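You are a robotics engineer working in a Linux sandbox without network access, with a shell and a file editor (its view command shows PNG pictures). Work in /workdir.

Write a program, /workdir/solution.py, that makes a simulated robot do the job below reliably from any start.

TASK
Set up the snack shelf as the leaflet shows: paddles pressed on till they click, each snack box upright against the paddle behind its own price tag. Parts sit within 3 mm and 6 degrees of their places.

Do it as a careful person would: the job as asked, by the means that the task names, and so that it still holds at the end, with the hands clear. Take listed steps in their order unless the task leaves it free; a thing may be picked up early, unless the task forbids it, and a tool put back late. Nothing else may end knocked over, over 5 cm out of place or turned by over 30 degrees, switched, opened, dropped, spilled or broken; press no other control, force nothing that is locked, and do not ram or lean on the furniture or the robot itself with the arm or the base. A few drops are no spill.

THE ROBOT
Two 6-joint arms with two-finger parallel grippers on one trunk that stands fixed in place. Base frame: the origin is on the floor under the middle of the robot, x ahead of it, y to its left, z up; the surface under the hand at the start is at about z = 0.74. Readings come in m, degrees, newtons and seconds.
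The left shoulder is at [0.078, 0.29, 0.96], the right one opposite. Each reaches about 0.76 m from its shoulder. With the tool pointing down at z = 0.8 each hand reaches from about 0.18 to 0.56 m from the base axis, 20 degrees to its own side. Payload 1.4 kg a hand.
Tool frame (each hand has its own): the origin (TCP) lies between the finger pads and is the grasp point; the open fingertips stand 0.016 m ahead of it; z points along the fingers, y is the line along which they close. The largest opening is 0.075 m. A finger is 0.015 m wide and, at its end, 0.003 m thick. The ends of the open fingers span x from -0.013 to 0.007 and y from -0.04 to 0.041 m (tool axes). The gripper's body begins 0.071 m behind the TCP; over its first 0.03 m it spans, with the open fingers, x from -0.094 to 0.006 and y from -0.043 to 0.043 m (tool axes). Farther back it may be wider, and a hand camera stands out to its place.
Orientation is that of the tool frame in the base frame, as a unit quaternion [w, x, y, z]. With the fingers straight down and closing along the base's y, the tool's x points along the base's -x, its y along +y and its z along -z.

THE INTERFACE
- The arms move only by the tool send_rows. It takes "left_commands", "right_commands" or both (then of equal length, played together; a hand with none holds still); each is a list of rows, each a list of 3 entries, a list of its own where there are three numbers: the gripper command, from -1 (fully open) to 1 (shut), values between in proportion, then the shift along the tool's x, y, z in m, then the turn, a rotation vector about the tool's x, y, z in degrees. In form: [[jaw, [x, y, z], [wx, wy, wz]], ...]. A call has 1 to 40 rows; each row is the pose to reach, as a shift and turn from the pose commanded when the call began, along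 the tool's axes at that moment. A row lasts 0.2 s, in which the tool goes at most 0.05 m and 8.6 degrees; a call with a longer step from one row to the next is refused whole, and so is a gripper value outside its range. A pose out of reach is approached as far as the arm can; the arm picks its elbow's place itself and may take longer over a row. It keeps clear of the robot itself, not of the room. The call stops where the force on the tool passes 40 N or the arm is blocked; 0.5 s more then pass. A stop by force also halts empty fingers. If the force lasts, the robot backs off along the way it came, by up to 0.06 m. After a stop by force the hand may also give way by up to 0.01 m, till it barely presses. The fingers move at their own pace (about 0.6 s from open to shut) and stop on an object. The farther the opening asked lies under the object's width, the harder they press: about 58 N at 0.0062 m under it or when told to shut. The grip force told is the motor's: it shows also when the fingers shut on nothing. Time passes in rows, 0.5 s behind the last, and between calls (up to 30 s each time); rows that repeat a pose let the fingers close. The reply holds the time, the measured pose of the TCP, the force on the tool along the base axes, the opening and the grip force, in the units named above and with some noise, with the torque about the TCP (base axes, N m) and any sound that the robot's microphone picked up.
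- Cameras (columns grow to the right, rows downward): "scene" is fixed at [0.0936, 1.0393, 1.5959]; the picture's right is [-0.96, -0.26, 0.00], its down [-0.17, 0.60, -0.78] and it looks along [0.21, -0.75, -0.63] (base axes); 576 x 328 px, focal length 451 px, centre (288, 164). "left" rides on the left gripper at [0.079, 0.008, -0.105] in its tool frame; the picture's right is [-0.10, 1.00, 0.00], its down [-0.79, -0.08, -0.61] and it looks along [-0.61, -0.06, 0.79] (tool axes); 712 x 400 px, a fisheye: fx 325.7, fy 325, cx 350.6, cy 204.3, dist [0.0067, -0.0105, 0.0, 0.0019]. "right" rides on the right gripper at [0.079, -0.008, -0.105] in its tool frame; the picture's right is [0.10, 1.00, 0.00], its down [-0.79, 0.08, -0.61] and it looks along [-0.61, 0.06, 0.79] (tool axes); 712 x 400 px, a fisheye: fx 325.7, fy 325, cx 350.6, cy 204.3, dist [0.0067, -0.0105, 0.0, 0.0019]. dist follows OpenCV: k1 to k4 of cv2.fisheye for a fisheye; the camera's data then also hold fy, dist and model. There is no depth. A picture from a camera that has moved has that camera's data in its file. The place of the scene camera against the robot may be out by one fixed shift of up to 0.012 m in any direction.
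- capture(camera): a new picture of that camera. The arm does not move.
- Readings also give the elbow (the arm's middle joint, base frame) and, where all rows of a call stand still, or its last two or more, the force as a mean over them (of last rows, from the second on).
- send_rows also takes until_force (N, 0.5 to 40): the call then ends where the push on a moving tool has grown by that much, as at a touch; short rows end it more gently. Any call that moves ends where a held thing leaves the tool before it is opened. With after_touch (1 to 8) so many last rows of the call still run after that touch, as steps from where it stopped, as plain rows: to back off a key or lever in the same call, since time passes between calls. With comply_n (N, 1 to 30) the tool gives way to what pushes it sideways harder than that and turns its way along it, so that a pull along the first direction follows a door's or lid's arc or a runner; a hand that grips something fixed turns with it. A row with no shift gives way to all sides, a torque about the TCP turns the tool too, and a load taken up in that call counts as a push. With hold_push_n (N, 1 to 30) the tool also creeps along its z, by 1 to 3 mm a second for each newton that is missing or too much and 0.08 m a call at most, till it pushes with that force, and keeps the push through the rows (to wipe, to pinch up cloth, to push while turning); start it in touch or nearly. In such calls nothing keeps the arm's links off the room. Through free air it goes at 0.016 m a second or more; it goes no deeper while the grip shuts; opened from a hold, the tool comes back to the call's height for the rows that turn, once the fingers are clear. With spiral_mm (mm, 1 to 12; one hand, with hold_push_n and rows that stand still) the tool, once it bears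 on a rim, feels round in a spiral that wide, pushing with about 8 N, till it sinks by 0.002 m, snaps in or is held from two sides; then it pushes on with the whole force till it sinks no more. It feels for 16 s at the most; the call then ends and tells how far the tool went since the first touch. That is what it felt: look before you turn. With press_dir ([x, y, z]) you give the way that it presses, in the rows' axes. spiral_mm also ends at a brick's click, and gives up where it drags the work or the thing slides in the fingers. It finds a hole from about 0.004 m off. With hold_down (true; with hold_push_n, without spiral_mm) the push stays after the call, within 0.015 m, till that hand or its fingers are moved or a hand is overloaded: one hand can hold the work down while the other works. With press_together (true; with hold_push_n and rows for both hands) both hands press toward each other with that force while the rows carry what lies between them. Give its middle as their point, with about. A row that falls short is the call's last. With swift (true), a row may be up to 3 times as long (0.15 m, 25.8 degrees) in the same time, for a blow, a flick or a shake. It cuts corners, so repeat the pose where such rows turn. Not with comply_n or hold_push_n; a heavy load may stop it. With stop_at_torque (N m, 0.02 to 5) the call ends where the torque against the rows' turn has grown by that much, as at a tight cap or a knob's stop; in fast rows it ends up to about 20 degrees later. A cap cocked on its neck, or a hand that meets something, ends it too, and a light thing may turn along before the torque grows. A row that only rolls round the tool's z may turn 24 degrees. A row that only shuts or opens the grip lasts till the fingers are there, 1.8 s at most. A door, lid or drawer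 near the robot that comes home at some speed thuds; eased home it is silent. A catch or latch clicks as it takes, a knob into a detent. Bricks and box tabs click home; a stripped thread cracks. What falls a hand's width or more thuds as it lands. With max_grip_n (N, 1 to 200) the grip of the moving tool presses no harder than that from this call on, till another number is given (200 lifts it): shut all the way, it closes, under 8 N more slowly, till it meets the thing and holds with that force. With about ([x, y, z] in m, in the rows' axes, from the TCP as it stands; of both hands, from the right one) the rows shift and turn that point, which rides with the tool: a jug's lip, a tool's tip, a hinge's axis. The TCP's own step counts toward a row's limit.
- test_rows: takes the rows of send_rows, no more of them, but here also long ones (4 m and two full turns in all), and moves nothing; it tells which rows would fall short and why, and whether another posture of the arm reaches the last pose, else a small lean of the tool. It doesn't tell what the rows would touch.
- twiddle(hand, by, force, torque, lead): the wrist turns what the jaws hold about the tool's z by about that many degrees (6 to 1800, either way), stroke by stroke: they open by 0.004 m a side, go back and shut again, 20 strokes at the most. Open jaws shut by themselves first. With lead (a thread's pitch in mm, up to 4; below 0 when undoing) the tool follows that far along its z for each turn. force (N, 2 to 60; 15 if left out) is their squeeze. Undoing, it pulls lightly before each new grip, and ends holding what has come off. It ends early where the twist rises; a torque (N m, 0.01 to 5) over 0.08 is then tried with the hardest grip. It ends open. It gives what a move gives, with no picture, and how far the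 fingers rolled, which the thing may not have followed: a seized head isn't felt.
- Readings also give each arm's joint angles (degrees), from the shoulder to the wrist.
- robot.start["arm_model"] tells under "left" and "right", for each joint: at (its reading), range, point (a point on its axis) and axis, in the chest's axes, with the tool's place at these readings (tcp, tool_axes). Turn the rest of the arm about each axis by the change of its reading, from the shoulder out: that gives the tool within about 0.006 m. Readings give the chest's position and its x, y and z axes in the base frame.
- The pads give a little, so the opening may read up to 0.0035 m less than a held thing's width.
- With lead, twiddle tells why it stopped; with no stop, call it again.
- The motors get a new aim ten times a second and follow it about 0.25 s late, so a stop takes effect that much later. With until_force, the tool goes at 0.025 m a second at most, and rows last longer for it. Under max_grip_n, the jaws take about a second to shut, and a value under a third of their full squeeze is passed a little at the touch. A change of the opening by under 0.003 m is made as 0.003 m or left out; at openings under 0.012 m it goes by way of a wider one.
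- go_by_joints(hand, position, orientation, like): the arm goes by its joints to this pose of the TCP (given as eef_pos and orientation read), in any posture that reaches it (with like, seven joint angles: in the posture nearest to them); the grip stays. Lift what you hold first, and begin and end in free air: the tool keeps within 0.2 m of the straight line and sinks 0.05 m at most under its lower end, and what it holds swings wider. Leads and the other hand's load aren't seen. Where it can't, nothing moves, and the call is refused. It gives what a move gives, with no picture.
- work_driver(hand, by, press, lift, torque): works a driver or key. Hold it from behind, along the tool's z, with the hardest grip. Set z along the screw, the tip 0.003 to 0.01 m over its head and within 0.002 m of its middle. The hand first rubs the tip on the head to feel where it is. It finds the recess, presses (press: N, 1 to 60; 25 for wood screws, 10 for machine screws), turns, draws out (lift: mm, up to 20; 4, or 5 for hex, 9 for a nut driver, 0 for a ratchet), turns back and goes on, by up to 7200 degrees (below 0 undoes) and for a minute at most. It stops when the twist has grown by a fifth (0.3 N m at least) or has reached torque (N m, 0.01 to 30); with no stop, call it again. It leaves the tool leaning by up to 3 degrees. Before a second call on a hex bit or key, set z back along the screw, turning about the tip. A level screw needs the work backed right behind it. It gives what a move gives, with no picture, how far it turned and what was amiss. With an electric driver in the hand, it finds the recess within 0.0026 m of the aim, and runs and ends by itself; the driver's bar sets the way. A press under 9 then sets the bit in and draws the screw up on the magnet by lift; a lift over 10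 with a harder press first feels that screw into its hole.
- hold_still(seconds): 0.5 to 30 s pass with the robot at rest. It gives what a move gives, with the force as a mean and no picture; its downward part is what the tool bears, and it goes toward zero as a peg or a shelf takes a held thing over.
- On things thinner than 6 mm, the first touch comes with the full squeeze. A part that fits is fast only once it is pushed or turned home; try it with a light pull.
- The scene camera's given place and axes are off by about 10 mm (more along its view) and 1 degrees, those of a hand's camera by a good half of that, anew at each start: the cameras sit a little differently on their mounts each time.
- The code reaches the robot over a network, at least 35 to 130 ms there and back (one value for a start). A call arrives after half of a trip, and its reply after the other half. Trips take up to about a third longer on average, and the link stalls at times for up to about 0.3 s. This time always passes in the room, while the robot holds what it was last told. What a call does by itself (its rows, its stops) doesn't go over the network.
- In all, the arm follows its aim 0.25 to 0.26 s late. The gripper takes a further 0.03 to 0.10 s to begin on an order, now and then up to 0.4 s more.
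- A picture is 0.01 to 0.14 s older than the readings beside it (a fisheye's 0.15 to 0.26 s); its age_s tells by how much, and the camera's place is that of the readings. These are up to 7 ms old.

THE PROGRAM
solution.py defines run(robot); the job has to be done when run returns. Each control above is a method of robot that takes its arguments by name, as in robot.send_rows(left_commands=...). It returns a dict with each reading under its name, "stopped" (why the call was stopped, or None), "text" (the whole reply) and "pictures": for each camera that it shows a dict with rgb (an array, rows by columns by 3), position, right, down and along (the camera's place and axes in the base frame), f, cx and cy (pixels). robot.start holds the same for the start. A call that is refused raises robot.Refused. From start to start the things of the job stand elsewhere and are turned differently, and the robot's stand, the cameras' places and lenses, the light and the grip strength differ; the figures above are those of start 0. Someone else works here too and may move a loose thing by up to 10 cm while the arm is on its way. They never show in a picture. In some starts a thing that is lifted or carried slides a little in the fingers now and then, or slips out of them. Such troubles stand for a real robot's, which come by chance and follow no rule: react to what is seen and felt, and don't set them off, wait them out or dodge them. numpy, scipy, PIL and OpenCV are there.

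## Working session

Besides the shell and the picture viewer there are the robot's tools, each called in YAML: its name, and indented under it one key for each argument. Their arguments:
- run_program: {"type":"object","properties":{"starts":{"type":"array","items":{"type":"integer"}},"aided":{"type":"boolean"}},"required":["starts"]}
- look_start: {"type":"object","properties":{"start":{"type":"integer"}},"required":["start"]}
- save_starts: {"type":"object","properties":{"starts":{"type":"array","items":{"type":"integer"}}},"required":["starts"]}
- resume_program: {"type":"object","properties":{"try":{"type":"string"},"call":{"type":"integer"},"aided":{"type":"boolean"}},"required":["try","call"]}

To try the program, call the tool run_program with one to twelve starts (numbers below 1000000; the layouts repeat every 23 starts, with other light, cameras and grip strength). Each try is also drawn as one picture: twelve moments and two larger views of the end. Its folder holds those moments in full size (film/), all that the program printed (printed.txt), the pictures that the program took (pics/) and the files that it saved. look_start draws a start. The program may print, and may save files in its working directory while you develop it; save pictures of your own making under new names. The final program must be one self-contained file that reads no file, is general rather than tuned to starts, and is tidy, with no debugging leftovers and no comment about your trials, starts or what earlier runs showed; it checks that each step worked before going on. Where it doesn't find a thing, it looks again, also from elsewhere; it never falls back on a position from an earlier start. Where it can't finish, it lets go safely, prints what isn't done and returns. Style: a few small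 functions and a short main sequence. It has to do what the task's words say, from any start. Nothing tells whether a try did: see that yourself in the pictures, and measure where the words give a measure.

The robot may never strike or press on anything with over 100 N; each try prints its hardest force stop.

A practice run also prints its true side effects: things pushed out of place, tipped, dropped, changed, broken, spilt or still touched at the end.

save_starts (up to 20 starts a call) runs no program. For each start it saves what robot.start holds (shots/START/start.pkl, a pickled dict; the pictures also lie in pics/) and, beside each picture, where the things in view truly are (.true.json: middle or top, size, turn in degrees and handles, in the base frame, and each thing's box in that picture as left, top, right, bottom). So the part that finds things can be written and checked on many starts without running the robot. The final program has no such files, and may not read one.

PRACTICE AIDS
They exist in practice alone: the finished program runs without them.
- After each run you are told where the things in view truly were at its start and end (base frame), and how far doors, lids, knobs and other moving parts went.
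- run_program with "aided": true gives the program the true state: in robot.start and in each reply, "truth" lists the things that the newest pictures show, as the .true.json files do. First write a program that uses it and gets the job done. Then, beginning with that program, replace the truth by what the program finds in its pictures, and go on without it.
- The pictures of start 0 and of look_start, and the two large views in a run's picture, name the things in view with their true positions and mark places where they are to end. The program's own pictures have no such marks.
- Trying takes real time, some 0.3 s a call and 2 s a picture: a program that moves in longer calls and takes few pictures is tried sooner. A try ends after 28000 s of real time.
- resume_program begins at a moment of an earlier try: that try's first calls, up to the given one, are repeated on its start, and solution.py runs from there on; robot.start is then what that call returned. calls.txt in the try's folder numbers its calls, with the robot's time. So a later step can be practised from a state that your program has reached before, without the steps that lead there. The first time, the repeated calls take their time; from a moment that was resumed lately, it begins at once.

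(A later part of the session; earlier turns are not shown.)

```bash
cd /workdir/src; cat d_world.py e_find.py
```

```text
# ---------------------------------------------------------------- where things are

# An arm's errors: joint offsets, their drift, sag under gravity, give under the motors' push, base shift, camera mount.
OFFSET, DRIFT, SAG, GIVE, BASE, MOUNT = np.split(np.arange(31), [6, 12, 16, 22, 25])
USUAL = np.r_[np.zeros(12), 0, -.2, 1.4, 1, -.4, -.1, -.1, -.1, -.1, -.1, np.zeros(9)]
WANDER = np.array([.12, .15, .15, .2, .2, .2])
SPREAD = np.r_[2, 2.5, 2.5, 3, 3, 3, WANDER, .1, .15, .5, .8, [.12] * 6, 4, 4, 2, 5, 5, 9, .7, .7, .7]
ON_TABLE = np.array([1, 1, 0, 0, 0, 1])
MODEL_ERROR = np.diag([.15, .15, .15, .1, .1, .1]) ** 2


class World:
    """One Kalman filter over both arms' errors and the poses of all things."""

    def __init__(self):
        self.members, self.doubt = [], np.zeros((0, 0))

    @property
    def things(self):
        return [member for member in self.members if isinstance(member, Thing) and member.located()]

    def enrol(self, member, spread):
        member.slots = len(self.doubt) + np.arange(len(spread))
        self.members.append(member)
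        self.doubt = np.pad(self.doubt, (0, len(spread)))
        self.unsettle(member.slots, np.diag(spread) ** 2)

    def unsettle(self, slots, doubt):
        self.doubt[slots] = self.doubt[:, slots] = 0
        self.doubt[np.ix_(slots, slots)] = doubt

    def state(self):
        return self.doubt.copy(), [(member, dict(vars(member))) for member in self.members]

    def restore(self, state):
        self.doubt = state[0].copy()
        for member, values in state[1]:
            vars(member).update(values)

    def fade(self, slots, kept, spread):
        self.doubt[slots] *= kept[:, None]
        self.doubt[:, slots] *= kept
        self.doubt[slots, slots] += (1 - kept ** 2) * spread ** 2

    def view(self, picture, thing):
        """The thing in the camera's frame, and how that changes with the filter's state."""
        slots = np.unique(np.r_[picture.arm.slots, thing.chain()])
        change = np.vstack([np.zeros(len(self.doubt)), np.eye(len(self.doubt))[slots] * .01])
        poses = inv(picture.camera(change)) @ thing.pose(change)
        slopes = np.zeros((6, len(self.doubt)))
        slopes[:, slots] = step_of(inv(poses[0]) @ poses[1:]).T * 100
        return poses[0], slopes

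    def solids(self, frame, but):
        return [(frame @ thing.pose(), thing.shape.boxes) for thing in self.things if thing is not but]

    def fit(self, picture, thing, tries=1):
        guess, slopes = self.view(picture, thing)
        doubt, others, fits = slopes @ self.doubt @ slopes.T + MODEL_ERROR, self.solids(inv(picture.camera()), thing), []
        while not fits or len(fits) < tries and fits[-1].spread > 2 and fits[-1].support < .85:
            fits.append(Fit(picture, thing.shape, guess, doubt, others, len(fits)))
        return max(fits, key=lambda fit: fit.support)

    def learn(self, picture, thing, fit):
        soften = inv(np.eye(6) + fit.sureness @ MODEL_ERROR)
        sureness, pull, done = soften @ fit.sureness, soften @ fit.pull, np.zeros(len(self.doubt))
        for _ in range(2):
            now, slopes = self.view(picture, thing)
            gain = self.doubt @ slopes.T @ inv(np.eye(6) + sureness @ slopes @ self.doubt @ slopes.T)
            change = gain @ (pull - sureness @ (step_of(inv(fit.pose) @ now) - slopes @ done))
            for member in self.members:
                member.shift((change - done)[member.slots])
            done = change
        self.doubt -= gain @ sureness @ slopes @ self.doubt
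        self.doubt = (self.doubt + self.doubt.T) / 2

    def measure(self, picture, thing, least=.55, tries=3):
        """Corrects the estimates by what the picture shows of the thing, if the fit is good."""
        fit = self.fit(picture, thing, tries)
        fit.good = fit.support > least and fit.surprise < 6
        if fit.good:
            self.learn(picture, thing, fit)
        return fit


class Thing:
    """A shape at a pose that is kept relative to its bearer: the table (None), another thing or an arm."""

    def __init__(self, world, kind, bearer=None):
        self.world, self.kind, self.shape, self.local, self.bearer = world, kind, kind.shape, np.eye(4), bearer
        self.known, self.latched = False, False
        world.enrol(self, np.zeros(6))

    def located(self):
        return self.known and (not isinstance(self.bearer, Thing) or self.bearer.located())

    def pose(self, change=None):
        local = self.local if change is None else self.local @ pose_of(change[..., self.slots])
        return local if self.bearer is None else self.bearer.pose(change) @ local

    def chain(self):
        return self.slots if self.bearer is None else np.r_[self.slots, self.bearer.chain()]

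    def shift(self, step):
        self.local = self.local @ pose_of(step)

    def put(self, bearer, local, spread):
        """Starts the estimate anew."""
        self.bearer, self.local = bearer, local
        self.world.unsettle(self.slots, 0)
        self.loosen(spread)

    def loosen(self, spread):
        """Adds doubt along the bearer's axes: about the TCP when in a hand, else about the thing's own origin."""
        axes = inv(self.local) @ (np.eye(4) if isinstance(self.bearer, Linkage) else move(*self.local[:3, 3]))
        slopes = step_of(axes @ pose_of(np.eye(6) * .01) @ inv(axes)).T * 100 * spread
        self.world.doubt[np.ix_(self.slots, self.slots)] += slopes @ slopes.T


class Linkage:
    """An arm's readings and what is known of their errors."""

    def __init__(self, world, name, start):
        self.world, self.name, self.side, self.errors = world, name, SIDE[name], USUAL.copy()
        world.enrol(self, SPREAD)
        self.read(start)
        self.aim, self.table_colour = self.q, None
        shot = start['pictures'][name]
        camera = move(*np.array(shot['position']) * 1000 - [0, 0, TABLE])
        camera[:3, :3] = Rotation.from_matrix(np.c_[shot['right'], shot['down'], shot['along']]).as_matrix()
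        self.bracket = inv(forward(self.side, self.q)) @ camera

    def read(self, reply):
        """Takes the joint angles, sharpened by the finer reading of the tool's pose."""
        tool = move(*np.array(reply[self.name + '_eef_pos']) * 1000 - [0, 0, TABLE])
        tool[:3, :3] = Rotation.from_quat(np.roll(reply[self.name + '_orientation'], -1)).as_matrix()
        q, trust = np.delete(reply[self.name + '_joint angles'], 2), np.repeat([.3, .6], 3)
        back = inv(forward(self.side, q))
        slopes = step_of(back @ forward(self.side, q + np.eye(6) * .01)) * 100 * trust
        self.q = q + np.linalg.solve(slopes @ slopes.T + np.eye(6), slopes @ (trust * step_of(back @ tool)))
        self.gap = reply[self.name + '_finger_gap'] * 1000

    def misreading(self, q, errors):
        """What to add to joint readings to get the true angles."""
        upper, fore, dip = np.radians(np.moveaxis(np.cumsum(q[..., 1:4], -1), -1, 0))
        wrist = 1.6 * np.sin(dip)
        elbow = wrist + 5.2 * np.sin(fore - .24)
        loads = np.stack([elbow + 8.6 * np.sin(upper), elbow, wrist, .5 * np.cos(dip) * -np.cos(np.radians(q[..., 4]))], -1)
        return errors[..., OFFSET] + errors[..., DRIFT] + (errors[..., SAG] * loads) @ np.eye(6)[1:5]

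    def pose(self, change=None, moment=None):
        """The tool's true pose, now or at the moment of a picture."""
        moment, errors = moment or self, self.errors + (0 if change is None else change[..., self.slots])
        q = moment.q + self.misreading(moment.q, errors) + errors[..., GIVE] * np.clip(moment.aim - moment.q, -2, 2)
        return move(*np.moveaxis(errors[..., BASE], -1, 0)) @ forward(self.side, q)

    def poses_at(self, q):
        return move(*self.errors[BASE]) @ forward(self.side, q + self.misreading(q, self.errors))

    def joints_for(self, tool):
        """The readings at which the tool truly has this pose."""
        true = backward(self.side, move(*-self.errors[BASE]) @ tool)
        rough = true - self.misreading(true - self.errors[OFFSET], self.errors)
        return true - self.misreading(rough, self.errors)

    def mount(self, change=None):
        return self.bracket @ pose_of(self.errors[MOUNT] + (0 if change is None else change[..., self.slots[MOUNT]]))

    def chain(self):
        return self.slots

    def shift(self, step):
        self.errors = self.errors + step

    def drift(self, moved):
        kept = np.full(6, np.exp(-norm(moved) / 30))
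        self.errors = self.errors.copy()
        self.errors[DRIFT] *= kept
        self.world.fade(self.slots[DRIFT], kept, WANDER)


def finger_shape(gap):
    outer = [(7, 3.8, 9.2), (6.9, 5.2, 1.2), (7, 7.6, -12.7), (7, 11, -20.8), (6.8, 16.6, -33.8), (6.7, 21.3, -44.8)]
    inner = [(-2.6, 0, 14.5), (-16.3, .3, 2.2), (-29.5, 1.1, -13.8), (-46.8, 2.3, -32.8)]
    edges = []
    for (line, out), side in itertools.product([(outer, 1), (inner, -1)], (-1, 1)):
        line = (np.array(line) + [0, gap / 2, 0]) * [1, side, 1]
        edges += [(a, b, (0, side * out, 0), (1, 0, 0), (DARK, -1, 0)) for a, b in zip(line, line[1:])]
    return Shape([(0, 0, 0, 0, 0, 0)], edges, spacing=1.2)


def calibrate_camera(world, pictures):
    """Finds the table's colour, and the camera's place from the fingers, which stand out in the pictures' mean."""
    table, seen = grid(range(220, 560, 10), range(-400, 401, 10), [0]), []
    for picture in pictures:
        where = picture.at(picture.project(carry(inv(picture.camera()), table)))
        seen += list(picture.smooth()[where][picture.free[where]])
    seen = np.log(np.array(seen) + 12)
    pictures[0].arm.table_colour = seen[np.argsort(seen[:, 0] - seen[:, 2])[len(seen) // 20:len(seen) // 2]].mean(0)
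    mean = copy.copy(pictures[-1])
    mean.rgb, mean.maps = np.mean([picture.rgb for picture in pictures], 0), {}
    mean.free = np.ones_like(mean.free)
    fingers = Thing(world, Kind('fingers', finger_shape(mean.gap), []), mean.arm)
    world.measure(mean, fingers, .45)


# ---------------------------------------------------------------- finding things

CELL = 4
XS, YS = np.arange(140, 880, CELL), np.arange(-720, 780, CELL)
CELLS = grid(XS, YS, [0])


class Chart:
    """What some pictures show over the table's cells, apart from the things that are known already."""

    def __init__(self, pictures, known=()):
        self.views = []
        for picture in pictures:
            view = inv(picture.camera())
            hulls = [corners for thing in known for corners in carry(view @ thing.pose(), thing.shape.corners)]
            self.views.append((picture, view, picture.free & picture.outside(hulls)))

    def sights(self, points):
        """For each picture, the pixels of the points and how well it shows them."""
        for picture, view, open_ in self.views:
            local = carry(view, points)
            where = picture.at(picture.project(local))
            yield picture, where, open_[where] * ramp(norm(local, axis=-1), 620, 280)

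    def evidence(self, height, colour, against=BARE):
        """For each cell, how far the pictures speak for that colour at that height, from -1 to 1."""
        total, weights = 0, .5
        for picture, where, weight in self.sights(CELLS + [0, 0, height]):
            fits = picture.colours()
            total, weights = total + weight * (fits[(*where, colour)] / 255 - fits[(*where, against)] / 255), weights + weight
        return (total / weights).reshape(len(XS), len(YS)).astype(np.float32)

    def best_pictures(self, thing):
        points = carry(thing.pose(), thing.shape.points[::5])
        shown = [(weight.mean(), picture) for picture, _, weight in self.sights(points)]
        return [picture for weight, picture in sorted(shown, key=lambda pair: -pair[0]) if weight > .08]

    def candidates(self, kind, rest, levels, count):
        """The likeliest poses by colour alone, each with its merit."""
        reach = int(norm(carry(rest, kind.shape.corners)[..., :2], axis=-1).max() + 14) // CELL
        patch, yaws = grid(*[np.arange(-reach, reach + 1) * CELL] * 2, [0]), np.arange(0, 360 / len(kind.turns), 10)
        merit = np.zeros((len(yaws), len(XS), len(YS)), np.float32)
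        for height, colour in levels.items():
            evidence = self.evidence(height, colour)
            for k, yaw in enumerate(yaws):
                depth = depth_in(carry(inv(turn(2, yaw) @ rest), patch + [0, 0, height]), kind.shape.boxes).max(1)
                inside, around = ramp(depth, -3, 0), (depth < -6) & (depth > -14)
                kernel = (inside / inside.sum() - .5 * around / around.sum()).reshape(2 * reach + 1, -1)
                merit[k] += cv2.filter2D(evidence, -1, kernel, borderType=cv2.BORDER_CONSTANT) / len(levels)
        for _ in range(count):
            k, i, j = np.unravel_index(merit.argmax(), merit.shape)
            if merit[k, i, j] > .15:
                yield flat(XS[i], YS[j], yaws[k]) @ rest, merit[k, i, j]
            merit[np.arange(k - 3, k + 4) % len(yaws), max(i - 5, 0):i + 6, max(j - 5, 0):j + 6] = 0


def confirm(world, thing, chart, tries, benefit=0.):
    """Fits the thing to its best pictures; tells how much of its outline they bear out."""
    matched, amount = 15 * benefit, 15
    for picture in chart.best_pictures(thing)[:4]:
        picture.arm.drift(30)
        fit = world.measure(picture, thing, .75 if thing.kind is SHELF else .55, tries)
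        matched, amount = matched + fit.support * fit.amount, amount + fit.amount
    return matched / amount


def try_pose(world, thing, pose, chart, tries):
    spread = 12 if thing.kind is SHELF else 6
    thing.put(None, pose, ON_TABLE * [spread, spread, 0, 0, 0, 7] + .1)
    return confirm(world, thing, chart, tries)


def overlaps(world, thing):
    points = carry(thing.pose(), thing.shape.points)
    return any((depth_in(carry(inv(other.pose()), points), other.shape.boxes).max(1) > 1.5).mean() > .08
               for other in world.things if other.kind not in HOLDERS)


def find(world, things, pictures):
    """Looks for things of one kind in the pictures and enters those that it finds in the world."""
    kind, state, trials = things[0].kind, world.state(), []
    chart = Chart(pictures, [thing for thing in world.things if thing.kind not in HOLDERS and kind not in HOLDERS])
    for rest, levels in kind.rests:
        for pose, merit in chart.candidates(kind, rest, levels, 3 + 3 * len(things)):
            support = try_pose(world, things[0], pose, chart, 1)
            trials.append((support + .4 * merit, support, pose))
            log('   ',kind.name,things[0].pose()[:3,3],round(yaw_of(things[0].pose())),round(merit,2),round(support,2))
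            world.restore(state)
    missing = list(things)
    for merit, support, pose in sorted(trials, key=lambda trial: -trial[0]):
        if missing and support > .55 and merit > .75:
            state = world.state()
            if try_pose(world, missing[0], pose, chart, 3) > .62 and not overlaps(world, missing[0]):
                missing[0].note=(round(merit,2),round(support,2))  # DEV
                missing.pop(0).known = True
            else:
                world.restore(state)
    return not missing
```

```bash
cd /workdir/src; cat f_arm.py g_plan.py
```

```text
# ---------------------------------------------------------------- keeping clear

TRUNK = (-300, 162, -700, 700, 0, 188)


class Obstacles:
    """Upright columns round boxes; since they reach down to the table, what clears them also does so higher up."""

    def __init__(self, solids):
        frames, halves, tops = [], [], []
        for pose, boxes in solids:
            axis = pose[:3, abs(pose[2, :3]).argmin()]
            frame = flat(*pose[:2, 3], np.degrees(np.arctan2(axis[1], axis[0])))
            for box in boxes:
                corners = carry(inv(frame) @ pose, grid(*box))
                low, high = corners.min(0), corners.max(0)
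                frames.append(inv(frame @ move(*(low + high)[:2] / 2)))
                halves.append((high - low)[:2] / 2)
                tops.append(high[2])
        self.frames, self.halves, self.tops = np.array(frames), np.array(halves), np.array(tops)

    def distance(self, points, pick=slice(None)):
        frames = self.frames[pick]
        aside = abs(np.einsum('...j,kij->...ki', points[..., :2], frames[:, :2, :2], optimize=True) + frames[:, :2, 3]) - self.halves[pick]
        above = points[..., 2:] - self.tops[pick]
        return np.sqrt((np.maximum(aside, 0) ** 2).sum(-1) + np.maximum(above, 0) ** 2) + np.minimum(np.maximum(aside.max(-1), above), 0)

    def clearance(self, poses, balls):
        """The least distance of the balls from the columns and the table, for each pose."""
        points = carry(poses, balls[..., :3])
        middles = points.mean(-2)
        near = (self.distance(middles) < norm(points - middles[..., None, :], axis=-1).max() + 60).any(0)
        apart = self.distance(points, near).min(-1, initial=1000)
        return (np.minimum(apart, points[..., 2] * 1.5 + 2.5) - balls[..., 3]).min(-1)


def solids_round(arm, but):
    """All that the arm must keep clear of: the things, the trunk, and the other arm where it is parked."""
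    parked = (0, 340, *sorted((-arm.side * 360, -arm.side * 700)), 0, 500)
    return arm.world.solids(np.eye(4), but) + [(np.eye(4), np.reshape([TRUNK, parked], (-1, 3, 2)))]


# ---------------------------------------------------------------- moving

# How far the aim has to lead a joint against its friction, when it turns down and when it turns up.
SLACK = np.array([[-.6, -2.1, -1.25, -1.1, -1, -.85], [.6, 1.35, .9, 1.05, 1.05, .85]])
PLAY = np.array([.22, .3, .35, .35, .4, .5])  # turning a joint back by less than this does more harm than good
RUN_UP = np.array([.6, .8, .9, .9, .9, .9])
STIFFNESS = np.radians([80, 80, 80, 10, 10, 10])  # N m for each degree of lead
STRETCHED = 52


def drives(start, way, path):
    """The steps of a path: from where, to where, and the way that each joint is driven.

    With the elbow nearly straight, the friction of shoulder and elbow turning against each other reads as a force
    great enough to stop the arm. There the two take turns, the one that raises the hand first.
    """
    for end in path:
        way = np.where(abs(end - start) > PLAY, np.sign(end - start), way)
        moving = way * (end - start) > 0
        if min(start[2], end[2]) > STRETCHED or way[1] * way[2] >= 0:
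            yield start, end, way
        else:
            raising, lowering = np.eye(6, dtype=bool)[[1, 2] if way[1] < 0 else [2, 1]]
            half = np.where(lowering, start, end) if moving[raising] else start
            if moving[raising]:
                yield start, half, way * ~lowering
            if moving[lowering] or not moving[raising]:
                yield half, end, way * ~raising
        start = np.where(moving, end, start)


class Missing(Exception):
    """A thing is not where it was thought to be."""


class Arm(Linkage):
    def __init__(self, robot, world, name):
        super().__init__(world, name, robot.start)
        self.robot, self.slack, self.opening, self.held, self.squeeze = robot, SLACK.copy(), 75, None, 200
        self.way, self.reply, self.clicked, self.grasp = np.zeros(6), robot.start, False, 0

    def angles(self):
        """The joint readings less what the links give under the motors' push."""
        return self.q + self.errors[GIVE] * np.clip(self.aim - self.q, -2, 2)

    def relax(self):
        self.way = np.zeros(6)
        self.send([self.angles()] * 2)

    def take_in(self, reply):
        before, self.reply = self.q, reply
        self.clicked |= any(word in str(reply.get('heard')) for word in ('snap', 'click'))
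        self.read(reply)
        self.drift(self.q - before)

    def resume(self, aim):
        """Sets the commanded pose outright, which rows, being relative, cannot do."""
        self.aim = aim.clip(LOW, HIGH)
        tool = forward(self.side, self.aim)
        with contextlib.suppress(self.robot.Refused):
            self.take_in(self.robot.go_by_joints(
                hand=self.name, position=((tool[:3, 3] + [0, 0, TABLE]) / 1000).tolist(),
                orientation=np.roll(Rotation.from_matrix(tool[:3, :3]).as_quat(), 1).tolist(), like=np.insert(self.aim, 2, 0).tolist()))

    def send(self, aims):
        """Runs through these joint aims; tells whether it got to their end."""
        rows = [self.aim]
        for aim in np.clip(aims, LOW, HIGH):
            poses = forward(self.side, np.linspace(rows[-1], aim, 9))
            steps = step_of(inv(poses[:-1]) @ poses[1:]) * 8
            count = int(max(norm(steps[:, :3], axis=1).max() / 46, norm(steps[:, 3:], axis=1).max() / 8)) + 1
            rows += list(np.linspace(rows[-1], aim, count + 1)[1:])
        for first in range(1, len(rows), 40):
            some = np.array(rows[first:first + 40])
            steps = step_of(inv(forward(self.side, self.aim)) @ forward(self.side, some))
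            commands = [[1 - self.opening / 37.5, (step[:3] / 1000).tolist(), step[3:].tolist()] for step in steps]
            self.take_in(self.robot.send_rows(**{self.name + '_commands': commands}, max_grip_n=self.squeeze))
            self.aim = some[-1]
            if self.reply['stopped'] or 'out of reach' in self.reply['text']:
                self.way = np.zeros(6)
                self.resume(self.q)
                self.check_grip()
                return False
        return True

    def check_grip(self):
        if self.held and self.gap < self.grasp - 1:
            self.grasp = 0
            self.set_fingers(0, self.squeeze)
            self.grasp = self.gap
            if self.gap < 1:
                part, self.held = self.held, None
                raise Missing(part)

    def follow(self, path, free=False):
        """Moves through these joint readings, leading each joint by its friction; in free air it learns that anew."""
        aims, run = [], np.zeros(6)
        for start, end, way in drives(self.angles(), self.way, path):
            lead = np.where(way > 0, self.slack[1], self.slack[0]) * abs(way)
            aims += [start + lead] * int((way != self.way).any()) + [end + lead]
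            run, self.way = run * (way == self.way) + way * (end - start), way
        done, miss = self.send(aims + aims[-1:]), self.angles() - end
        if done and free and abs(miss).max() < 1.5:
            share = np.where(self.way == [[-1], [1]], .45, .3) * (run > .8 * RUN_UP)
            self.slack = (self.slack - share * miss.clip(-.7, .7)).clip(SLACK - .9, SLACK + .9)
        log('   moved', miss * 10, self.way)
        return done

    def joints_along(self, tools):
        return self.joints_for(tools).clip(LOW + [1, 2, 16, 1, 1, 1], HIGH - 1.5)

    def slide(self, tools, pace=12):
        """Moves on straight lines through these poses, by pace a row."""
        path = [self.pose()]
        for tool in tools:
            way = step_of(inv(path[-1]) @ tool)
            count = int(max(norm(way[:3]), norm(way[3:])) / pace) + 1
            path += list(path[-1] @ pose_of(np.linspace(0 * way, way, count + 1)[1:]))
        return self.follow(self.joints_along(np.array(path[1:])))

    def lift(self, height, pace=12):
        return self.slide([move(z=height) @ self.pose()], pace)

    def bringing(self, pose):
        """The tool's pose at which the held part has this pose."""
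        return pose @ inv(self.held.local)

    def balls(self):
        load = carry(self.held.local, self.held.shape.points[::6]) if self.held else np.zeros((0, 3))
        return np.vstack([hand_balls(self.side, max(self.gap, self.opening)), np.pad(load, ((0, 0), (0, 1)))])

    def travel(self, tool):
        """Goes up, across and down, on the lowest way that keeps well clear."""
        start, balls, obstacles, ways = self.pose(), self.balls(), Obstacles(solids_round(self, self.held)), []
        for extra in (-1000, 0, 25, 50, 80, 120, 170):
            top = max(start[2, 3], tool[2, 3]) + extra
            up, down = [self.joints_along(move(z=np.linspace(0, max(top - end[2, 3], 0), 5)) @ end) for end in (start, tool)]
            across = np.linspace(up[-1], down[-1], 30)
            clear = obstacles.clearance(self.poses_at(across), balls)
            wanted = np.minimum(22, np.minimum(clear[0] + norm(across - across[0], axis=1), clear[-1] + norm(across - across[-1], axis=1)) - 2)
            rise, sink = [*up[1:], up[-1]] * int(top > start[2, 3]), [down[-1], *down[:0:-1]] * int(top > tool[2, 3])
            between = list(np.linspace(up[-1], down[-1], int(abs(down[-1] - up[-1])[2] / 10) + 2)[1:-1])
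            ways.append((min(0, (clear - wanted).min()) - max(extra, 0) / 100, rise + between + sink + [down[0]]))
            if (clear > wanted).all():
                break
        return self.follow(max(ways, key=lambda way: way[0])[1], free=True)

    def settle(self, tool):
        """Comes down on the pose with every joint turning the way it will go on turning."""
        goal, above = self.joints_along(move(z=[0, 9]) @ tool)
        way = np.where(abs(goal - above) > .2, np.sign(goal - above), 1)
        back = goal - way * np.maximum(way * (goal - above), RUN_UP)
        first = np.where(way * (self.angles() - back) > 0, np.minimum(way * back, way * self.angles() - PLAY - .05) * way, back)
        self.follow([first, first, *np.linspace(first, goal, 4)[1:]], free=True)

    def lead_for(self, point, force):
        """The lead at which a point that rides with the tool pushes with this force."""
        places = carry(self.poses_at(self.angles() + np.eye(7, 6, -1) * .01) @ inv(self.pose()), point[None])[:, 0]
        return np.degrees((places[1:] - places[0]) @ force) / 10 / STIFFNESS

    def press(self, point, force):
        """Pushes the point straight down and eases off again; tells whether something clicked."""
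        forces = [*np.linspace(3, force, 5), *[force] * 3, *np.linspace(force, 3, 5), 2, 2]
        self.way = np.zeros(6)
        self.send(self.angles() + np.outer(forces, self.lead_for(point, [0, 0, -1])))
        return self.clicked

    def set_fingers(self, opening, squeeze=200):
        self.opening, self.squeeze = opening, squeeze
        self.send([self.aim] * 3)

    def look(self):
        return Picture(self, self.robot.capture(camera=self.name)['pictures'][self.name])


# ---------------------------------------------------------------- choosing grips

REGRIP = 7


def straight_down(depth, end=-4):
    """A way into a place: the shift to travel to, the one to take aim from, and those of each leg down."""
    return move(z=depth + 30), move(z=depth + 6), [[move(z=end)]]


class Place:
    """Where a part may be put: a spot on a bearer, whether the part is held fast there, and the ways into it."""

    def __init__(self, kind, bearer, local, ways, fast=True, turn=UPRIGHT):
        self.kind, self.bearer, self.local, self.ways, self.fast, self.turn = kind, bearer, local, ways, fast, turn

    def pose(self, shift=UPRIGHT):
        return (UPRIGHT if self.bearer is None else self.bearer.pose()) @ self.local @ shift @ self.turn

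    def turned(self):
        """The same place for each way round that the part may be."""
        return [Place(self.kind, self.bearer, self.local, self.ways, self.fast, self.turn @ way) for way in self.kind.turns]

    def holds(self, part):
        """Whether the part sits here as it should."""
        middle = move(*part.shape.points.mean(0))
        off = step_of(inv(self.pose() @ middle) @ part.pose() @ part.kind.turns @ middle)
        near = (norm(off[:, :3], axis=1) < (3.5 if self.fast else 2.2)) & (norm(off[:, 3:], axis=1) < 5)
        return part.known and part.bearer is self.bearer and near.any() and (part.latched or part.kind is not PADDLE)


class Planner:
    """Weighs all grips of both arms on a part, and the stops on the way at which it could be gripped anew."""

    def __init__(self, arms, part, failures):
        kind, self.arms, self.part, self.holder = part.kind, arms, part, part.bearer if part.bearer in arms else None
        self.grips, self.widths, self.openings, self.costs = kind.grips, kind.widths, kind.openings, kind.costs
        if self.holder:
            like = norm(step_of(part.local @ kind.grips), axis=1).argmin()
            self.grips = np.r_[self.grips, inv(part.local)[None]]
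            self.widths, self.openings, self.costs = [np.r_[each, each[like]] for each in (self.widths, self.openings, self.costs)]
        self.solids = {arm: solids_round(arm, part) for arm in arms}
        self.blame = {arm: sum(5 * (norm(step_of(inv(grip) @ self.grips), axis=1) < 25) for *who, grip in failures if who == [arm, part])
                      for arm in arms}

    def reach_costs(self, arm, poses, wanted=True):
        tools = poses[:, None] @ self.grips
        tilt = np.degrees(np.arccos(np.clip(-tools[..., 2, 2], -1, 1)))
        costs, some = np.full(tilt.shape, np.inf), (tilt < 76) & wanted
        spare = np.minimum(room(arm.joints_for(tools[some])), room(arm.joints_for(move(z=35) @ tools[some])) + 2)
        costs[some] = np.where(spare > 2, 5 * ramp(spare, 12, 2) ** 2, np.inf)
        return costs + (tilt / 45) ** 2 + self.costs + self.blame[arm] + ramp(poses[:, 1, 3:] * arm.side, 0, -300)

    def crowd_costs(self, arm, pose, solids, wanted, spare=100):
        costs, obstacles = np.full(len(self.grips), np.inf), Obstacles(solids + [(pose, self.part.shape.boxes)])
        if wanted.any():
            openings = np.minimum(self.openings, self.widths + spare)[wanted]
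            balls = {opening: hand_balls(arm.side, opening) for opening in set(openings)}
            clear = obstacles.clearance(pose @ self.grips[wanted], np.array([balls[opening] for opening in openings]))
            costs[wanted] = np.where(clear > .5, 8 * ramp(clear, 6, .5) ** 2, np.inf)
        return costs

    def grip_costs(self, pose, spare=100):
        """The cost of each grip of one arm and then of the other, with the part at this pose."""
        reach = [self.reach_costs(arm, pose[None])[0] for arm in self.arms]
        return np.concatenate([costs + self.crowd_costs(arm, pose, self.solids[arm], costs < np.inf, spare)
                               for arm, costs in zip(self.arms, reach)])

    @staticmethod
    def by_way_of(stops, ends):
        """The least cost from each grip and from each stop to an end."""
        for _ in range(3):
            from_stop = (stops + ends).min(1) + REGRIP
            ends = np.minimum(ends, (stops + from_stop[:, None]).min(0))
        return ends, from_stop

    def table_stops(self, starts, ends):
        """The free spots on the table that promise most."""
        places, costs, spots = [], [], flat(*grid(range(240, 561, 40), range(-400, 401, 40), np.arange(0, 360 / len(self.part.kind.turns), 30)).T)
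        obstacles = Obstacles(self.part.world.solids(np.eye(4), self.part))
        for rest, _ in self.part.kind.rests[:2]:
            outline = carry(rest, self.part.shape.points[::10]) * [1, 1, 0]
            free = spots[obstacles.distance(carry(spots, outline)).min((1, 2)) > 22]
            alone = self.crowd_costs(self.arms[0], rest, [], np.ones(len(self.grips), bool))
            costs.append(np.hstack([self.reach_costs(arm, free @ rest, alone < np.inf) + alone for arm in self.arms]))
            places += [(spot, rest) for spot in free]
        costs = np.concatenate(costs)
        through = self.by_way_of(costs, starts)[1] + self.by_way_of(costs, ends)[1]
        chosen = []
        for first in self.by_way_of(costs, starts)[1] < self.by_way_of(costs, ends)[1], np.ones(len(places), bool):
            chosen += [i for i in np.argsort(through + 1000 * ~first)[:60:3] if through[i] < np.inf]
        return [Place(self.part.kind, None, places[i][0], [straight_down(0)], False, places[i][1]) for i in set(chosen)]

    def plan(self, goal, stops=None):
        """The whole cost, and arm, grip and place for the next move."""
        if self.holder:
            starts = np.full(2 * len(self.grips), np.inf)
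            starts[(self.arms.index(self.holder) + 1) * len(self.grips) - 1] = 0
        else:
            starts = self.grip_costs(self.part.pose())
        places = goal.turned()
        costs = 1.5 * np.array([self.grip_costs(place.pose(), 9) for place in places])
        ends, direct = costs.min(0), (starts + costs.min(0)).min()
        if direct > REGRIP + 4 + starts.min() + ends.min() or direct == np.inf:
            stops = [way for stop in (self.table_stops(starts, ends) if stops is None else stops) for way in stop.turned()]
            if stops:
                at_stops = np.array([self.grip_costs(stop.pose()) + 4 * stop.fast for stop in stops])
                costs, places = np.r_[costs, at_stops + self.by_way_of(at_stops, ends)[1][:, None]], places + stops
        place, choice = np.unravel_index((costs + starts).argmin(), costs.shape)
        return (costs + starts).min(), self.arms[choice // len(self.grips)], choice % len(self.grips), places[place]
```

```bash
cd /workdir/src; cat h_job.py; cd ../dev; echo ------; cat tail.py build.py x6.py x8.py ed.py k5.py; cat ../lg
```

```text
# ---------------------------------------------------------------- handling the parts

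STOCK = {SHELF: 1, LEAFLET: 1, **dict.fromkeys(BOXES, 1), TRACK: 3, BLOCK: 1, **dict.fromkeys(TAGS, 1), DIVIDER: 2, RACK: 1, PADDLE: 3}
# Tool poses from which the left hand looks over its half of the table: x, y, z, heading, lean. The right mirrors them.
PARKED = (230, 450, 235, 0, 0)
VIEWS = [(265, 470, 220, 0, 0), (265, 260, 220, 0, 0), (290, 50, 220, -10, 0), (400, 20, 225, -10, 10), (490, 70, 240, -15, 22),
         (420, 240, 220, -50, 8), (390, 270, 220, 10, 6), (510, 280, 240, 0, 20), (490, 480, 240, 10, 20), (390, 500, 220, 10, 6)]
IN_HAND = np.array([1, .15, 1, .3, 1.5, .3])


def view_pose(arm, view):
    x, y, z, heading, lean = view
    return tool_at((x, y * arm.side, z), heading * arm.side, lean)


def corner_first(side):
    """A tag's way into its slot: tilted so that one corner enters, along to the slot's end, upright, and down."""
    def corner_at(x, height, tilt):
        return move(x * side, 0, height) @ turn(1, tilt * side) @ move(-25 * side)

    return corner_at(19, 45, 12), corner_at(19, 22, 12), [[corner_at(19, 7, 12)],
                                                          [corner_at(28, 10, 12), corner_at(28, 10, 0), corner_at(26, -4, 0)]]


class Job:
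    def __init__(self, robot):
        self.world = World()
        self.arms = [Arm(robot, self.world, name) for name in SIDE]
        self.stock = {kind: [Thing(self.world, kind) for _ in range(count)] for kind, count in STOCK.items()}
        self.shelf, self.failures, self.random = self.stock[SHELF][0], [], np.random.default_rng(0)

    # -------------------------------------------- looking

    def park(self, but=None):
        for arm in self.arms:
            if arm is not but and norm(step_of(inv(view_pose(arm, PARKED)) @ arm.pose())) > 40:
                arm.travel(view_pose(arm, PARKED))

    def look_from(self, arm, views):
        self.park(arm)
        pictures = []
        for view in views:
            tool = arm.poses_at(arm.joints_along(view_pose(arm, view)))
            if Obstacles(solids_round(arm, arm.held)).clearance(tool[None], arm.balls())[0] > 5:
                arm.travel(tool)
                pictures.append(arm.look())
        return pictures

    def survey(self):
        """Calibrates the arms and cameras on the shelf, and finds all things."""
        world, sets = self.world, []
        for arm in self.arms:
            arm.resume(arm.q)
        for arm in self.arms:
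            sets.append(self.look_from(arm, VIEWS))
            calibrate_camera(world, sets[-1])
        pictures = sets[0] + sets[1]
        for picture in pictures:
            picture.forget()
        if any(find(world, [self.shelf], some) for some in sets):
            left = Chart(pictures).best_pictures(self.shelf)
            for least in .85, .75, .6:
                left = [picture for picture in left if picture.arm.drift(30) or not world.measure(picture, self.shelf, least, 4).good]
        if not self.take_stock(pictures):
            self.look_again()

    def take_stock(self, pictures):
        """Looks for what is missing; tells whether all is found."""
        for _ in range(2):
            for things in self.stock.values():
                missing = [thing for thing in things if not thing.known]
                if missing:
                    find(self.world, missing, pictures)
        show_stock(self, pictures)
        return all(thing.known for things in self.stock.values() for thing in things if thing.kind not in HOLDERS)

    def look_again(self, near=None):
        """Looks from other places, first round the point near, and drops and finds anew what has moved."""
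        log('LOOK AGAIN', near)
        for reach in [330] * (near is not None) + [np.inf]:
            views, pictures = VIEWS + self.random.uniform(-1, 1, (len(VIEWS), 5)) * [25, 50, 10, 20, 6] + [10, 0, -10, 0, 6], []
            for arm in self.arms:
                some = [view for view in views if near is None or norm([view[0] + 60 - near[0], view[1] * arm.side - near[1]]) < reach]
                pictures += self.look_from(arm, some) if some else []
            chart = Chart(pictures)
            for thing in self.world.things:
                if thing.bearer is None:
                    thing.loosen(ON_TABLE)
                    thing.known = confirm(self.world, thing, chart, 2, 1) > .45
            if self.take_stock(pictures):
                break

    def spot(self, picture, thing):
        """Measures a thing that may have shifted a little; tells whether the picture agrees with it."""
        world, free = self.world, IN_HAND if thing.bearer in self.arms else ON_TABLE
        thing.loosen(free * (.05 if thing.bearer in world.things else .3))
        fit = world.fit(picture, thing)
        for enough, wider in (.85, 4), (.6, 10):
            if fit.support < enough:
                state = world.state()
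                thing.loosen(free * wider + .5)
                wide = world.fit(picture, thing, 3)
                if wide.support > max(fit.support + .08, .55):
                    fit = wide
                else:
                    world.restore(state)
        if fit.support > .55:
            world.learn(picture, thing, fit)
        note(picture, thing, fit)
        return fit.support > .5 or fit.amount < 15

    def watch(self, arm, *targets):
        """Takes a picture and refines the estimates by it; the first target has to be in its place."""
        arm.check_grip()
        picture, tool = arm.look(), arm.pose()[:3, 3]
        others = [thing for thing in self.world.things if thing not in (*targets, arm.held) and thing.kind not in (LEAFLET, *HOLDERS)]
        for thing in sorted(others, key=lambda thing: norm(thing.pose()[:3, 3] - tool) - 150 * (thing is self.shelf))[:2]:
            note(picture, thing, self.world.measure(picture, thing, .75, 1))  # KEEP
        found = [self.spot(picture, thing) for thing in dict.fromkeys([*targets, arm.held]) if thing]
        if targets and not found[0]:
            raise Missing(targets[0])

    # -------------------------------------------- handling

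    def take(self, arm, part, grip):
        """Grips the part and lifts it; tells whether it is in the hand."""
        kind = part.kind

        def tool(height):
            return move(z=height) @ part.pose() @ kind.grips[grip]

        depth = carry(part.pose(), part.shape.corners)[..., 2].max() - tool(0)[2, 3] + 16
        self.park(arm)
        arm.opening, arm.squeeze = kind.openings[grip], 200
        arm.travel(tool(depth + 35))
        self.watch(arm, part)
        for _ in range(4):
            arm.settle(tool(depth + 5))
            self.watch(arm, part)
            off = step_of(inv(tool(depth + 5)) @ arm.pose())
            log('hover miss', off)
            if abs(off[1]) < 1.5 and norm(off) < 4:
                break
        arm.slide([tool(0)], 8)
        off = step_of(inv(arm.pose()) @ tool(0))
        if norm(off) < 9:
            arm.set_fingers(0, kind.force)
        log('grip', off, arm.gap, arm.reply[arm.name + '_gripper_force'])
        if not -4.5 < arm.gap - kind.widths[grip] < 2.5:
            arm.set_fingers(kind.openings[grip])
            arm.lift(depth + 35)
            return False
        arm.held, arm.grasp, arm.clicked = part, arm.gap, False
        part.put(arm, pose_of(off * [1, 0, 1, 0, 1, 0]) @ inv(kind.grips[grip]), IN_HAND * 1.5 + .3)
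        arm.lift(25, 5)
        self.watch(arm)
        return True

    @staticmethod
    def miss(part, pose):
        """How far the part's lower corners are beside their places at this pose, and how high above them."""
        corners = carry(pose, part.shape.corners.reshape(-1, 3))
        low = corners[corners[:, 2] < corners[:, 2].min() + 1]
        off = carry(part.pose() @ inv(pose), low) - low
        return norm(off[:, :2], axis=1).max(), off[:, 2].max()

    def take_aim(self, arm, place, shift):
        for _ in range(3):
            arm.settle(arm.bringing(place.pose(shift)))
            log('above', step_of(inv(place.pose(shift)) @ arm.held.pose()))
            if self.miss(arm.held, place.pose(shift))[0] < (6 if place.bearer is None else 1.6):
                break

    def sink(self, arm, place, shifts):
        """Takes the held part through these shifts of its place; tells whether it got down that far."""
        arm.slide([arm.bringing(place.pose(shift)) for shift in shifts], 2.5)
        log('sunk', step_of(inv(place.pose()) @ arm.held.pose()), np.array(self.miss(arm.held, place.pose(shifts[-1]))))
        return self.miss(arm.held, place.pose(shifts[-1]))[1] < 7.5

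    def lower(self, arm, place):
        """Brings the held part down into its place; tells whether it got there."""
        part, targets = arm.held, [] if place.bearer is None else [self.shelf, place.bearer]
        high, low, legs = max(place.ways, key=lambda way: room(arm.joints_for(arm.bringing(place.pose(way[1])))))
        self.park(arm)
        arm.travel(arm.bringing(place.pose(high)))
        self.watch(arm, *targets)
        arm.settle(arm.bringing(place.pose(low)))
        for attempt in range(5):
            dither = move(*self.random.uniform(-.5, .5, 2) * attempt)
            self.watch(arm, *targets)
            if attempt or self.miss(part, place.pose(low))[0] > (6 if place.bearer is None else 1.6):
                self.take_aim(arm, place, dither @ low)
            down = all(self.sink(arm, place, dither @ leg) for leg in legs)
            self.watch(arm, *targets)
            aside, height = self.miss(part, place.pose())
            log('  seen', step_of(inv(place.pose()) @ part.pose()), np.array([aside, height]))
            if down and aside < (12 if place.bearer is None else 3.5 if place.fast else 2):
                socket, catch = place.pose(move(0, 3))[:3, 3], place.fast and part.kind is PADDLE
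                part.latched = catch and (arm.clicked or any(arm.press(socket, force) for force in (14, 19, 24, 29, 34)))
                if part.latched or not catch:
                    return True
            arm.lift(max(low[2, 3] + 3 - height, 3), 5)
        return False

    def let_go(self, arm, place):
        part, arm.held = arm.held, None
        if place.fast:
            part.put(place.bearer, place.local @ place.turn, [.5, .5, .3, .4, .4, .5])
        else:
            spot = move(*place.pose()[:3, 3])
            off = step_of(inv(spot) @ part.pose() @ inv(place.pose()) @ spot) * ON_TABLE
            part.put(place.bearer, place.local @ place.turn @ inv(place.pose()) @ spot @ pose_of(off) @ inv(spot) @ place.pose(), ON_TABLE * 1.5 + .1)
        arm.relax()
        arm.set_fingers(min(75, arm.gap + 12))
        arm.lift(carry(part.pose(), part.shape.corners)[..., 2].max() - arm.pose()[2, 3] + 35, 8)
        self.watch(arm, part)
        log('released', step_of(inv(place.pose()) @ part.pose()))

    # -------------------------------------------- the steps

    def filled(self, goal):
        return any(goal.holds(part) for part in self.stock[goal.kind])

    def plan(self, goal, goals):
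        """The cheapest next move toward the goal: cost, arm, grip, place and part."""
        spare = [part for part in self.stock[goal.kind] if part.located() and not any(other.holds(part) for other in goals)]
        spare = [part for part in spare if part.bearer in self.arms] or spare
        slots = [other for other in goals if other is not goal
                 and all(norm((part.pose() - other.pose())[:3, 3]) > 10 for part in self.world.things)]
        stops = slots if goal.kind in (DIVIDER, *TAGS) else None
        plans = [(*Planner(self.arms, part, self.failures).plan(goal, stops), part) for part in spare]
        return min(plans, key=lambda plan: plan[0], default=[np.inf])

    def advance(self, goal, goals):
        """Makes one move toward the goal."""
        cost, *plan = self.plan(goal, goals)
        if cost == np.inf:
            return self.look_again()
        arm, grip, place, part = plan
        log('PLAN', part.kind.name, round(cost, 1), arm.name, arm.held is None and part.kind.widths[grip], 'to', place.pose()[:3, 3])
        if not arm.held:
            if not self.take(arm, part, grip):
                self.failures.append((arm, part, part.kind.grips[grip]))
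        elif self.lower(arm, place):
            self.let_go(arm, place)
        else:
            self.failures.append((arm, part, inv(part.local)))

    def fill(self, goals):
        """Does one step of the leaflet, the hardest place first; returns the places that are still empty."""
        goal = None
        for _ in range(9 * len(goals)):
            empty = [goal for goal in goals if not self.filled(goal)]
            if not empty:
                break
            checkpoint(self)
            if goal not in empty:
                held = [arm.held.kind for arm in self.arms if arm.held]  # DEV
                empty = [goal for goal in empty if goal.kind in held] or empty  # DEV
                goal = max(empty, key=lambda goal: np.nan_to_num(self.plan(goal, goals)[0], posinf=0))
            try:
                self.advance(goal, goals)
            except Missing as missing:
                thing = missing.args[0]
                log('MISSING', thing.kind.name)
                near, thing.known = thing.pose()[:2, 3], False
                self.look_again(near)
        return [goal for goal in goals if not self.filled(goal)]

    def steps(self):
        """The places of each step of the leaflet."""
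        along_wall = [(move(0, -8, 70), move(0, -3.8, 42), [[move(0, -3.8, 27)], [move(0, -3.8, 12.5)], [move(0, 3, 15), move(0, 2, -4)]])]
        against_paddle = [(move(0, -12, 30), move(0, -6, 7), [[move(0, -4, 3), move(0, 2.5, 2), move(0, 2.5, -3)]])]
        return [[Place(TRACK, self.shelf, move(x, 5, 12.5), [straight_down(8)]) for x in LANES],
                [Place(PADDLE, track, move(0, 61, 13.5), [straight_down(16, -1)]) for track in self.stock[TRACK]],
                [Place(DIVIDER, self.shelf, move(x, 5, 12.5), along_wall) for x in GUIDES],
                [Place(kind, self.shelf, move(x, -87, 13), [corner_first(-1), corner_first(1)]) for kind, x in zip(TAGS, LANES)],
                [Place(kind, self.shelf, move(x, 35, 26), against_paddle, False) for kind, x in zip(BOXES, LANES)]]
------


# ================================================================ DEV
import pickle, time, os
np.set_printoptions(precision=1, suppress=True, linewidth=190)
class Dev: limit=750; secs=1900; t0=None; calls=0; pic=None; fits=[]; n=0; obs=[]; f=None; truth=None
def log(*a):
    if Dev.f: print(f'[{Dev.calls}]', *[round(float(x),2) if isinstance(x,(float,np.floating)) else x for x in a], file=Dev.f, flush=True)
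def force(arm): return np.array(arm.reply[arm.name+'_wrist_force']), [l for l in arm.reply['text'].split('\n') if 'sound' in l.lower() or 'click' in l]
def overlay(p,fits):
    im=cv2.resize(p.rgb,None,fx=2,fy=2,interpolation=cv2.INTER_CUBIC)
    for F in fits:
        if hasattr(F,'matched'):
            for u,m in zip(p.project(carry(F.pose,F.edge[0])),F.matched): cv2.circle(im,tuple(np.round((u+.5)*32-8).astype(int).tolist()),16,(0,255,0) if m else (255,0,0),-1,cv2.LINE_AA,4)
    return im
def note(p,t,F):
    if not Dev.f: return
    if p is not Dev.pic: Dev.pic,Dev.fits=p,[]
    Dev.fits.append(F); cv2.imwrite(f'o{Dev.calls:04}.jpg',overlay(p,Dev.fits)[:,:,::-1],[1,80])
    log('    fit',t.kind.name,f'{F.support:.2f} n{F.amount:.0f} s{F.surprise:.1f}')
    pickle.dump((Dev.calls,t.kind.name,t.bearer is p.arm,p.arm.name,p.gap,p.arm.mount(),p.arm.table_colour,p.focal,p.centre,p.dist,F.guess,F.doubt,F.others,F.pose,F.support),open('obs.pkl','ab'))
def show_stock(job,pictures):
    if not Dev.f: return
    for k,ts in job.stock.items():
        for t in ts: log('STOCK',k.name,*((t.pose()[:3,3],round(yaw_of(t.pose())),np.array(t.note)*100) if t in job.world.things else ['MISSING']))
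    for a in job.arms: log('ERR',a.errors[OFFSET],a.errors[SAG],a.errors[GIVE],a.errors[BASE],a.errors[MOUNT])
class P(pickle.Pickler):
    def persistent_id(s,o): return 'robot' if isinstance(o,Count) else ('kind',o.name) if isinstance(o,Kind) and o in STOCK else None
def checkpoint(*state):
    if not Dev.f: return
    for a in state[0].arms: a.reply={k:v for k,v in a.reply.items() if k!='pictures'}
    P(open(f'c{Dev.calls:04}.pkl','wb')).dump(state); log('CHECKPOINT')
def recall(path,robot):
    class U(pickle.Unpickler):
        def persistent_load(s,i): return robot if i=='robot' else [k for k in STOCK if k.name==i[1]][0]
        def find_class(s,m,n): return globals()[n] if n in globals() and not m.startswith('numpy') else super().find_class(m,n)
    Dev.calls=int(path[-8:-4]); return U(open(path,'rb')).load()
class Cut(BaseException): pass
class Count:
    def __init__(s,r): s._r,s.start,s.Refused=r,r.start,r.Refused; Dev.f=open('log.txt','w')
    def __getattr__(s,n):
        def g(**k):
            Dev.t0=Dev.t0 or time.time()
            if Dev.calls>=Dev.limit or time.time()-Dev.t0>Dev.secs: log('CUT OFF'); raise Cut()
            Dev.calls+=1; r=getattr(s._r,n)(**k); Dev.truth=r.get('truth') or Dev.truth
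            pickle.dump((Dev.calls,n,{a:b for a,b in r.items() if a not in('pictures','text','truth')},{a:b for a,b in k.items()}),open('calls.pkl','ab'))
            t=[l for l in r['text'].split('\n') if not l.startswith(('left_','right_','time_s','chest','left joints allow','right joints allow','stops so far')) and l.strip() and n!='capture']
            if t: log('      text',' / '.join(t)[:260])
            return r
        return g
import glob,sys,os
src=''.join(open(f).read() for f in sorted(glob.glob('/workdir/src/[a-z]_*.py')))+open('/workdir/dev/tail.py').read()
if not os.path.exists('/workdir/dev/sol.py') or open('/workdir/dev/sol.py').read()!=src: open('/workdir/dev/sol.py','w').write(src)
if __name__=='__main__': open('/workdir/solution.py','w').write("import sys; sys.path.insert(0,'/workdir/dev')\nimport sol\nfrom sol import *\n"+open(sys.argv[1]).read())
def run(robot):
    job=Job(Count(robot)); job.survey()
    for goals in job.steps():
        empty=job.fill(goals); log('STEP DONE',len(empty),time.process_time())
        if empty: break
    job.park()
def run(robot):
    job,=recall('/workdir/runs/021_start1/c0207.pkl',Count(robot)); Dev.limit=400; Dev.secs=900
    for a in job.arms: a.way=np.zeros(6); a.slack=SLACK.copy()
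    try:
        job.fill(job.steps()[2]); goals=job.steps()[3]; goal=goals[2]; checkpoint(job)
        job.advance(goal,goals); checkpoint(job)
        arm=[a for a in job.arms if a.held][0]; part=arm.held; place=job.plan(goal,goals)[3]
        def at(y,h): return arm.bringing(place.pose(move(19,y,h)@turn(1,12)@move(-25)))
        def say(t): log(t,carry(inv(place.local)@inv(job.shelf.pose())@part.pose()@inv(place.turn),np.array([[25.,0,0]]))[0],step_of(inv(place.pose())@part.pose())[3:])
        arm.travel(at(0,45)); job.watch(arm,job.shelf)
        for y in 0,1,-1,2,-2,3,-3,.5,-.5,1.5,-1.5,0:
            arm.settle(at(y,22)); job.watch(arm,job.shelf); arm.settle(at(y,22)); say(f'ABOVE {y}')
            arm.slide([at(y,7)],2.5); say('  a')
            arm.lift(14,5)
        job.fill(goals)
    except Cut: pass
def sub(path,*pairs):
    path='/workdir/src/'+path; s=open(path).read()
    for a,b in pairs:
        assert s.count(a)==1,(path,a,s.count(a))
        s=s.replace(a,b)
    open(path,'w').write(s)
def between(path,a,b,new):
    path='/workdir/src/'+path; s=open(path).read(); i=s.index(a); j=s.index(b,i) if b else len(s)
    open(path,'w').write(s[:i]+new+s[j:])
from off import *
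import sys
def calls(run):
    f=open(glob.glob(f'/workdir/runs/{run}*/calls.pkl')[0],'rb'); out=[]
    try:
        while 1: out.append(pickle.load(f))
    except EOFError: return out
import glob
if __name__=='__main__':
    class R: start=None; Refused=Exception
    job,=recall('/workdir/runs/021_start1/c0207.pkl',R()); arm=job.arms[1]; M=forward(-1,arm.aim)
    np.set_printoptions(precision=2,linewidth=200)
    for n,name,r,k in calls('023'):
        if name!='send_rows': continue
        rows=k['right_commands']; A=[backward(-1,M@pose_of(np.r_[np.array(x[1])*1000,x[2]])) for x in rows]; M=forward(-1,A[-1]); q0=arm.q; arm.read(r)
        print(n,len(rows),'dq',arm.q-q0,'lead',A[-1]-arm.q)
    print(arm.q, arm.slack)
#!/bin/bash
# lg RUN [from] [to] [exclude]
d=$(ls -d /workdir/runs/$1* | head -1)
awk -v a=${2:-0} -v b=${3:-99999} '{n=substr($1,2)+0; if(n>=a&&n<=b) print}' $d/log.txt | grep -v '^\[[0-9]*\]     [a-z]* *[a-z]* *\[' | grep -Ev "${4:-CHECKP}" | sed 's/array(//g; s/, \[\])//; s/  */ /g' | cut -c1-200
```

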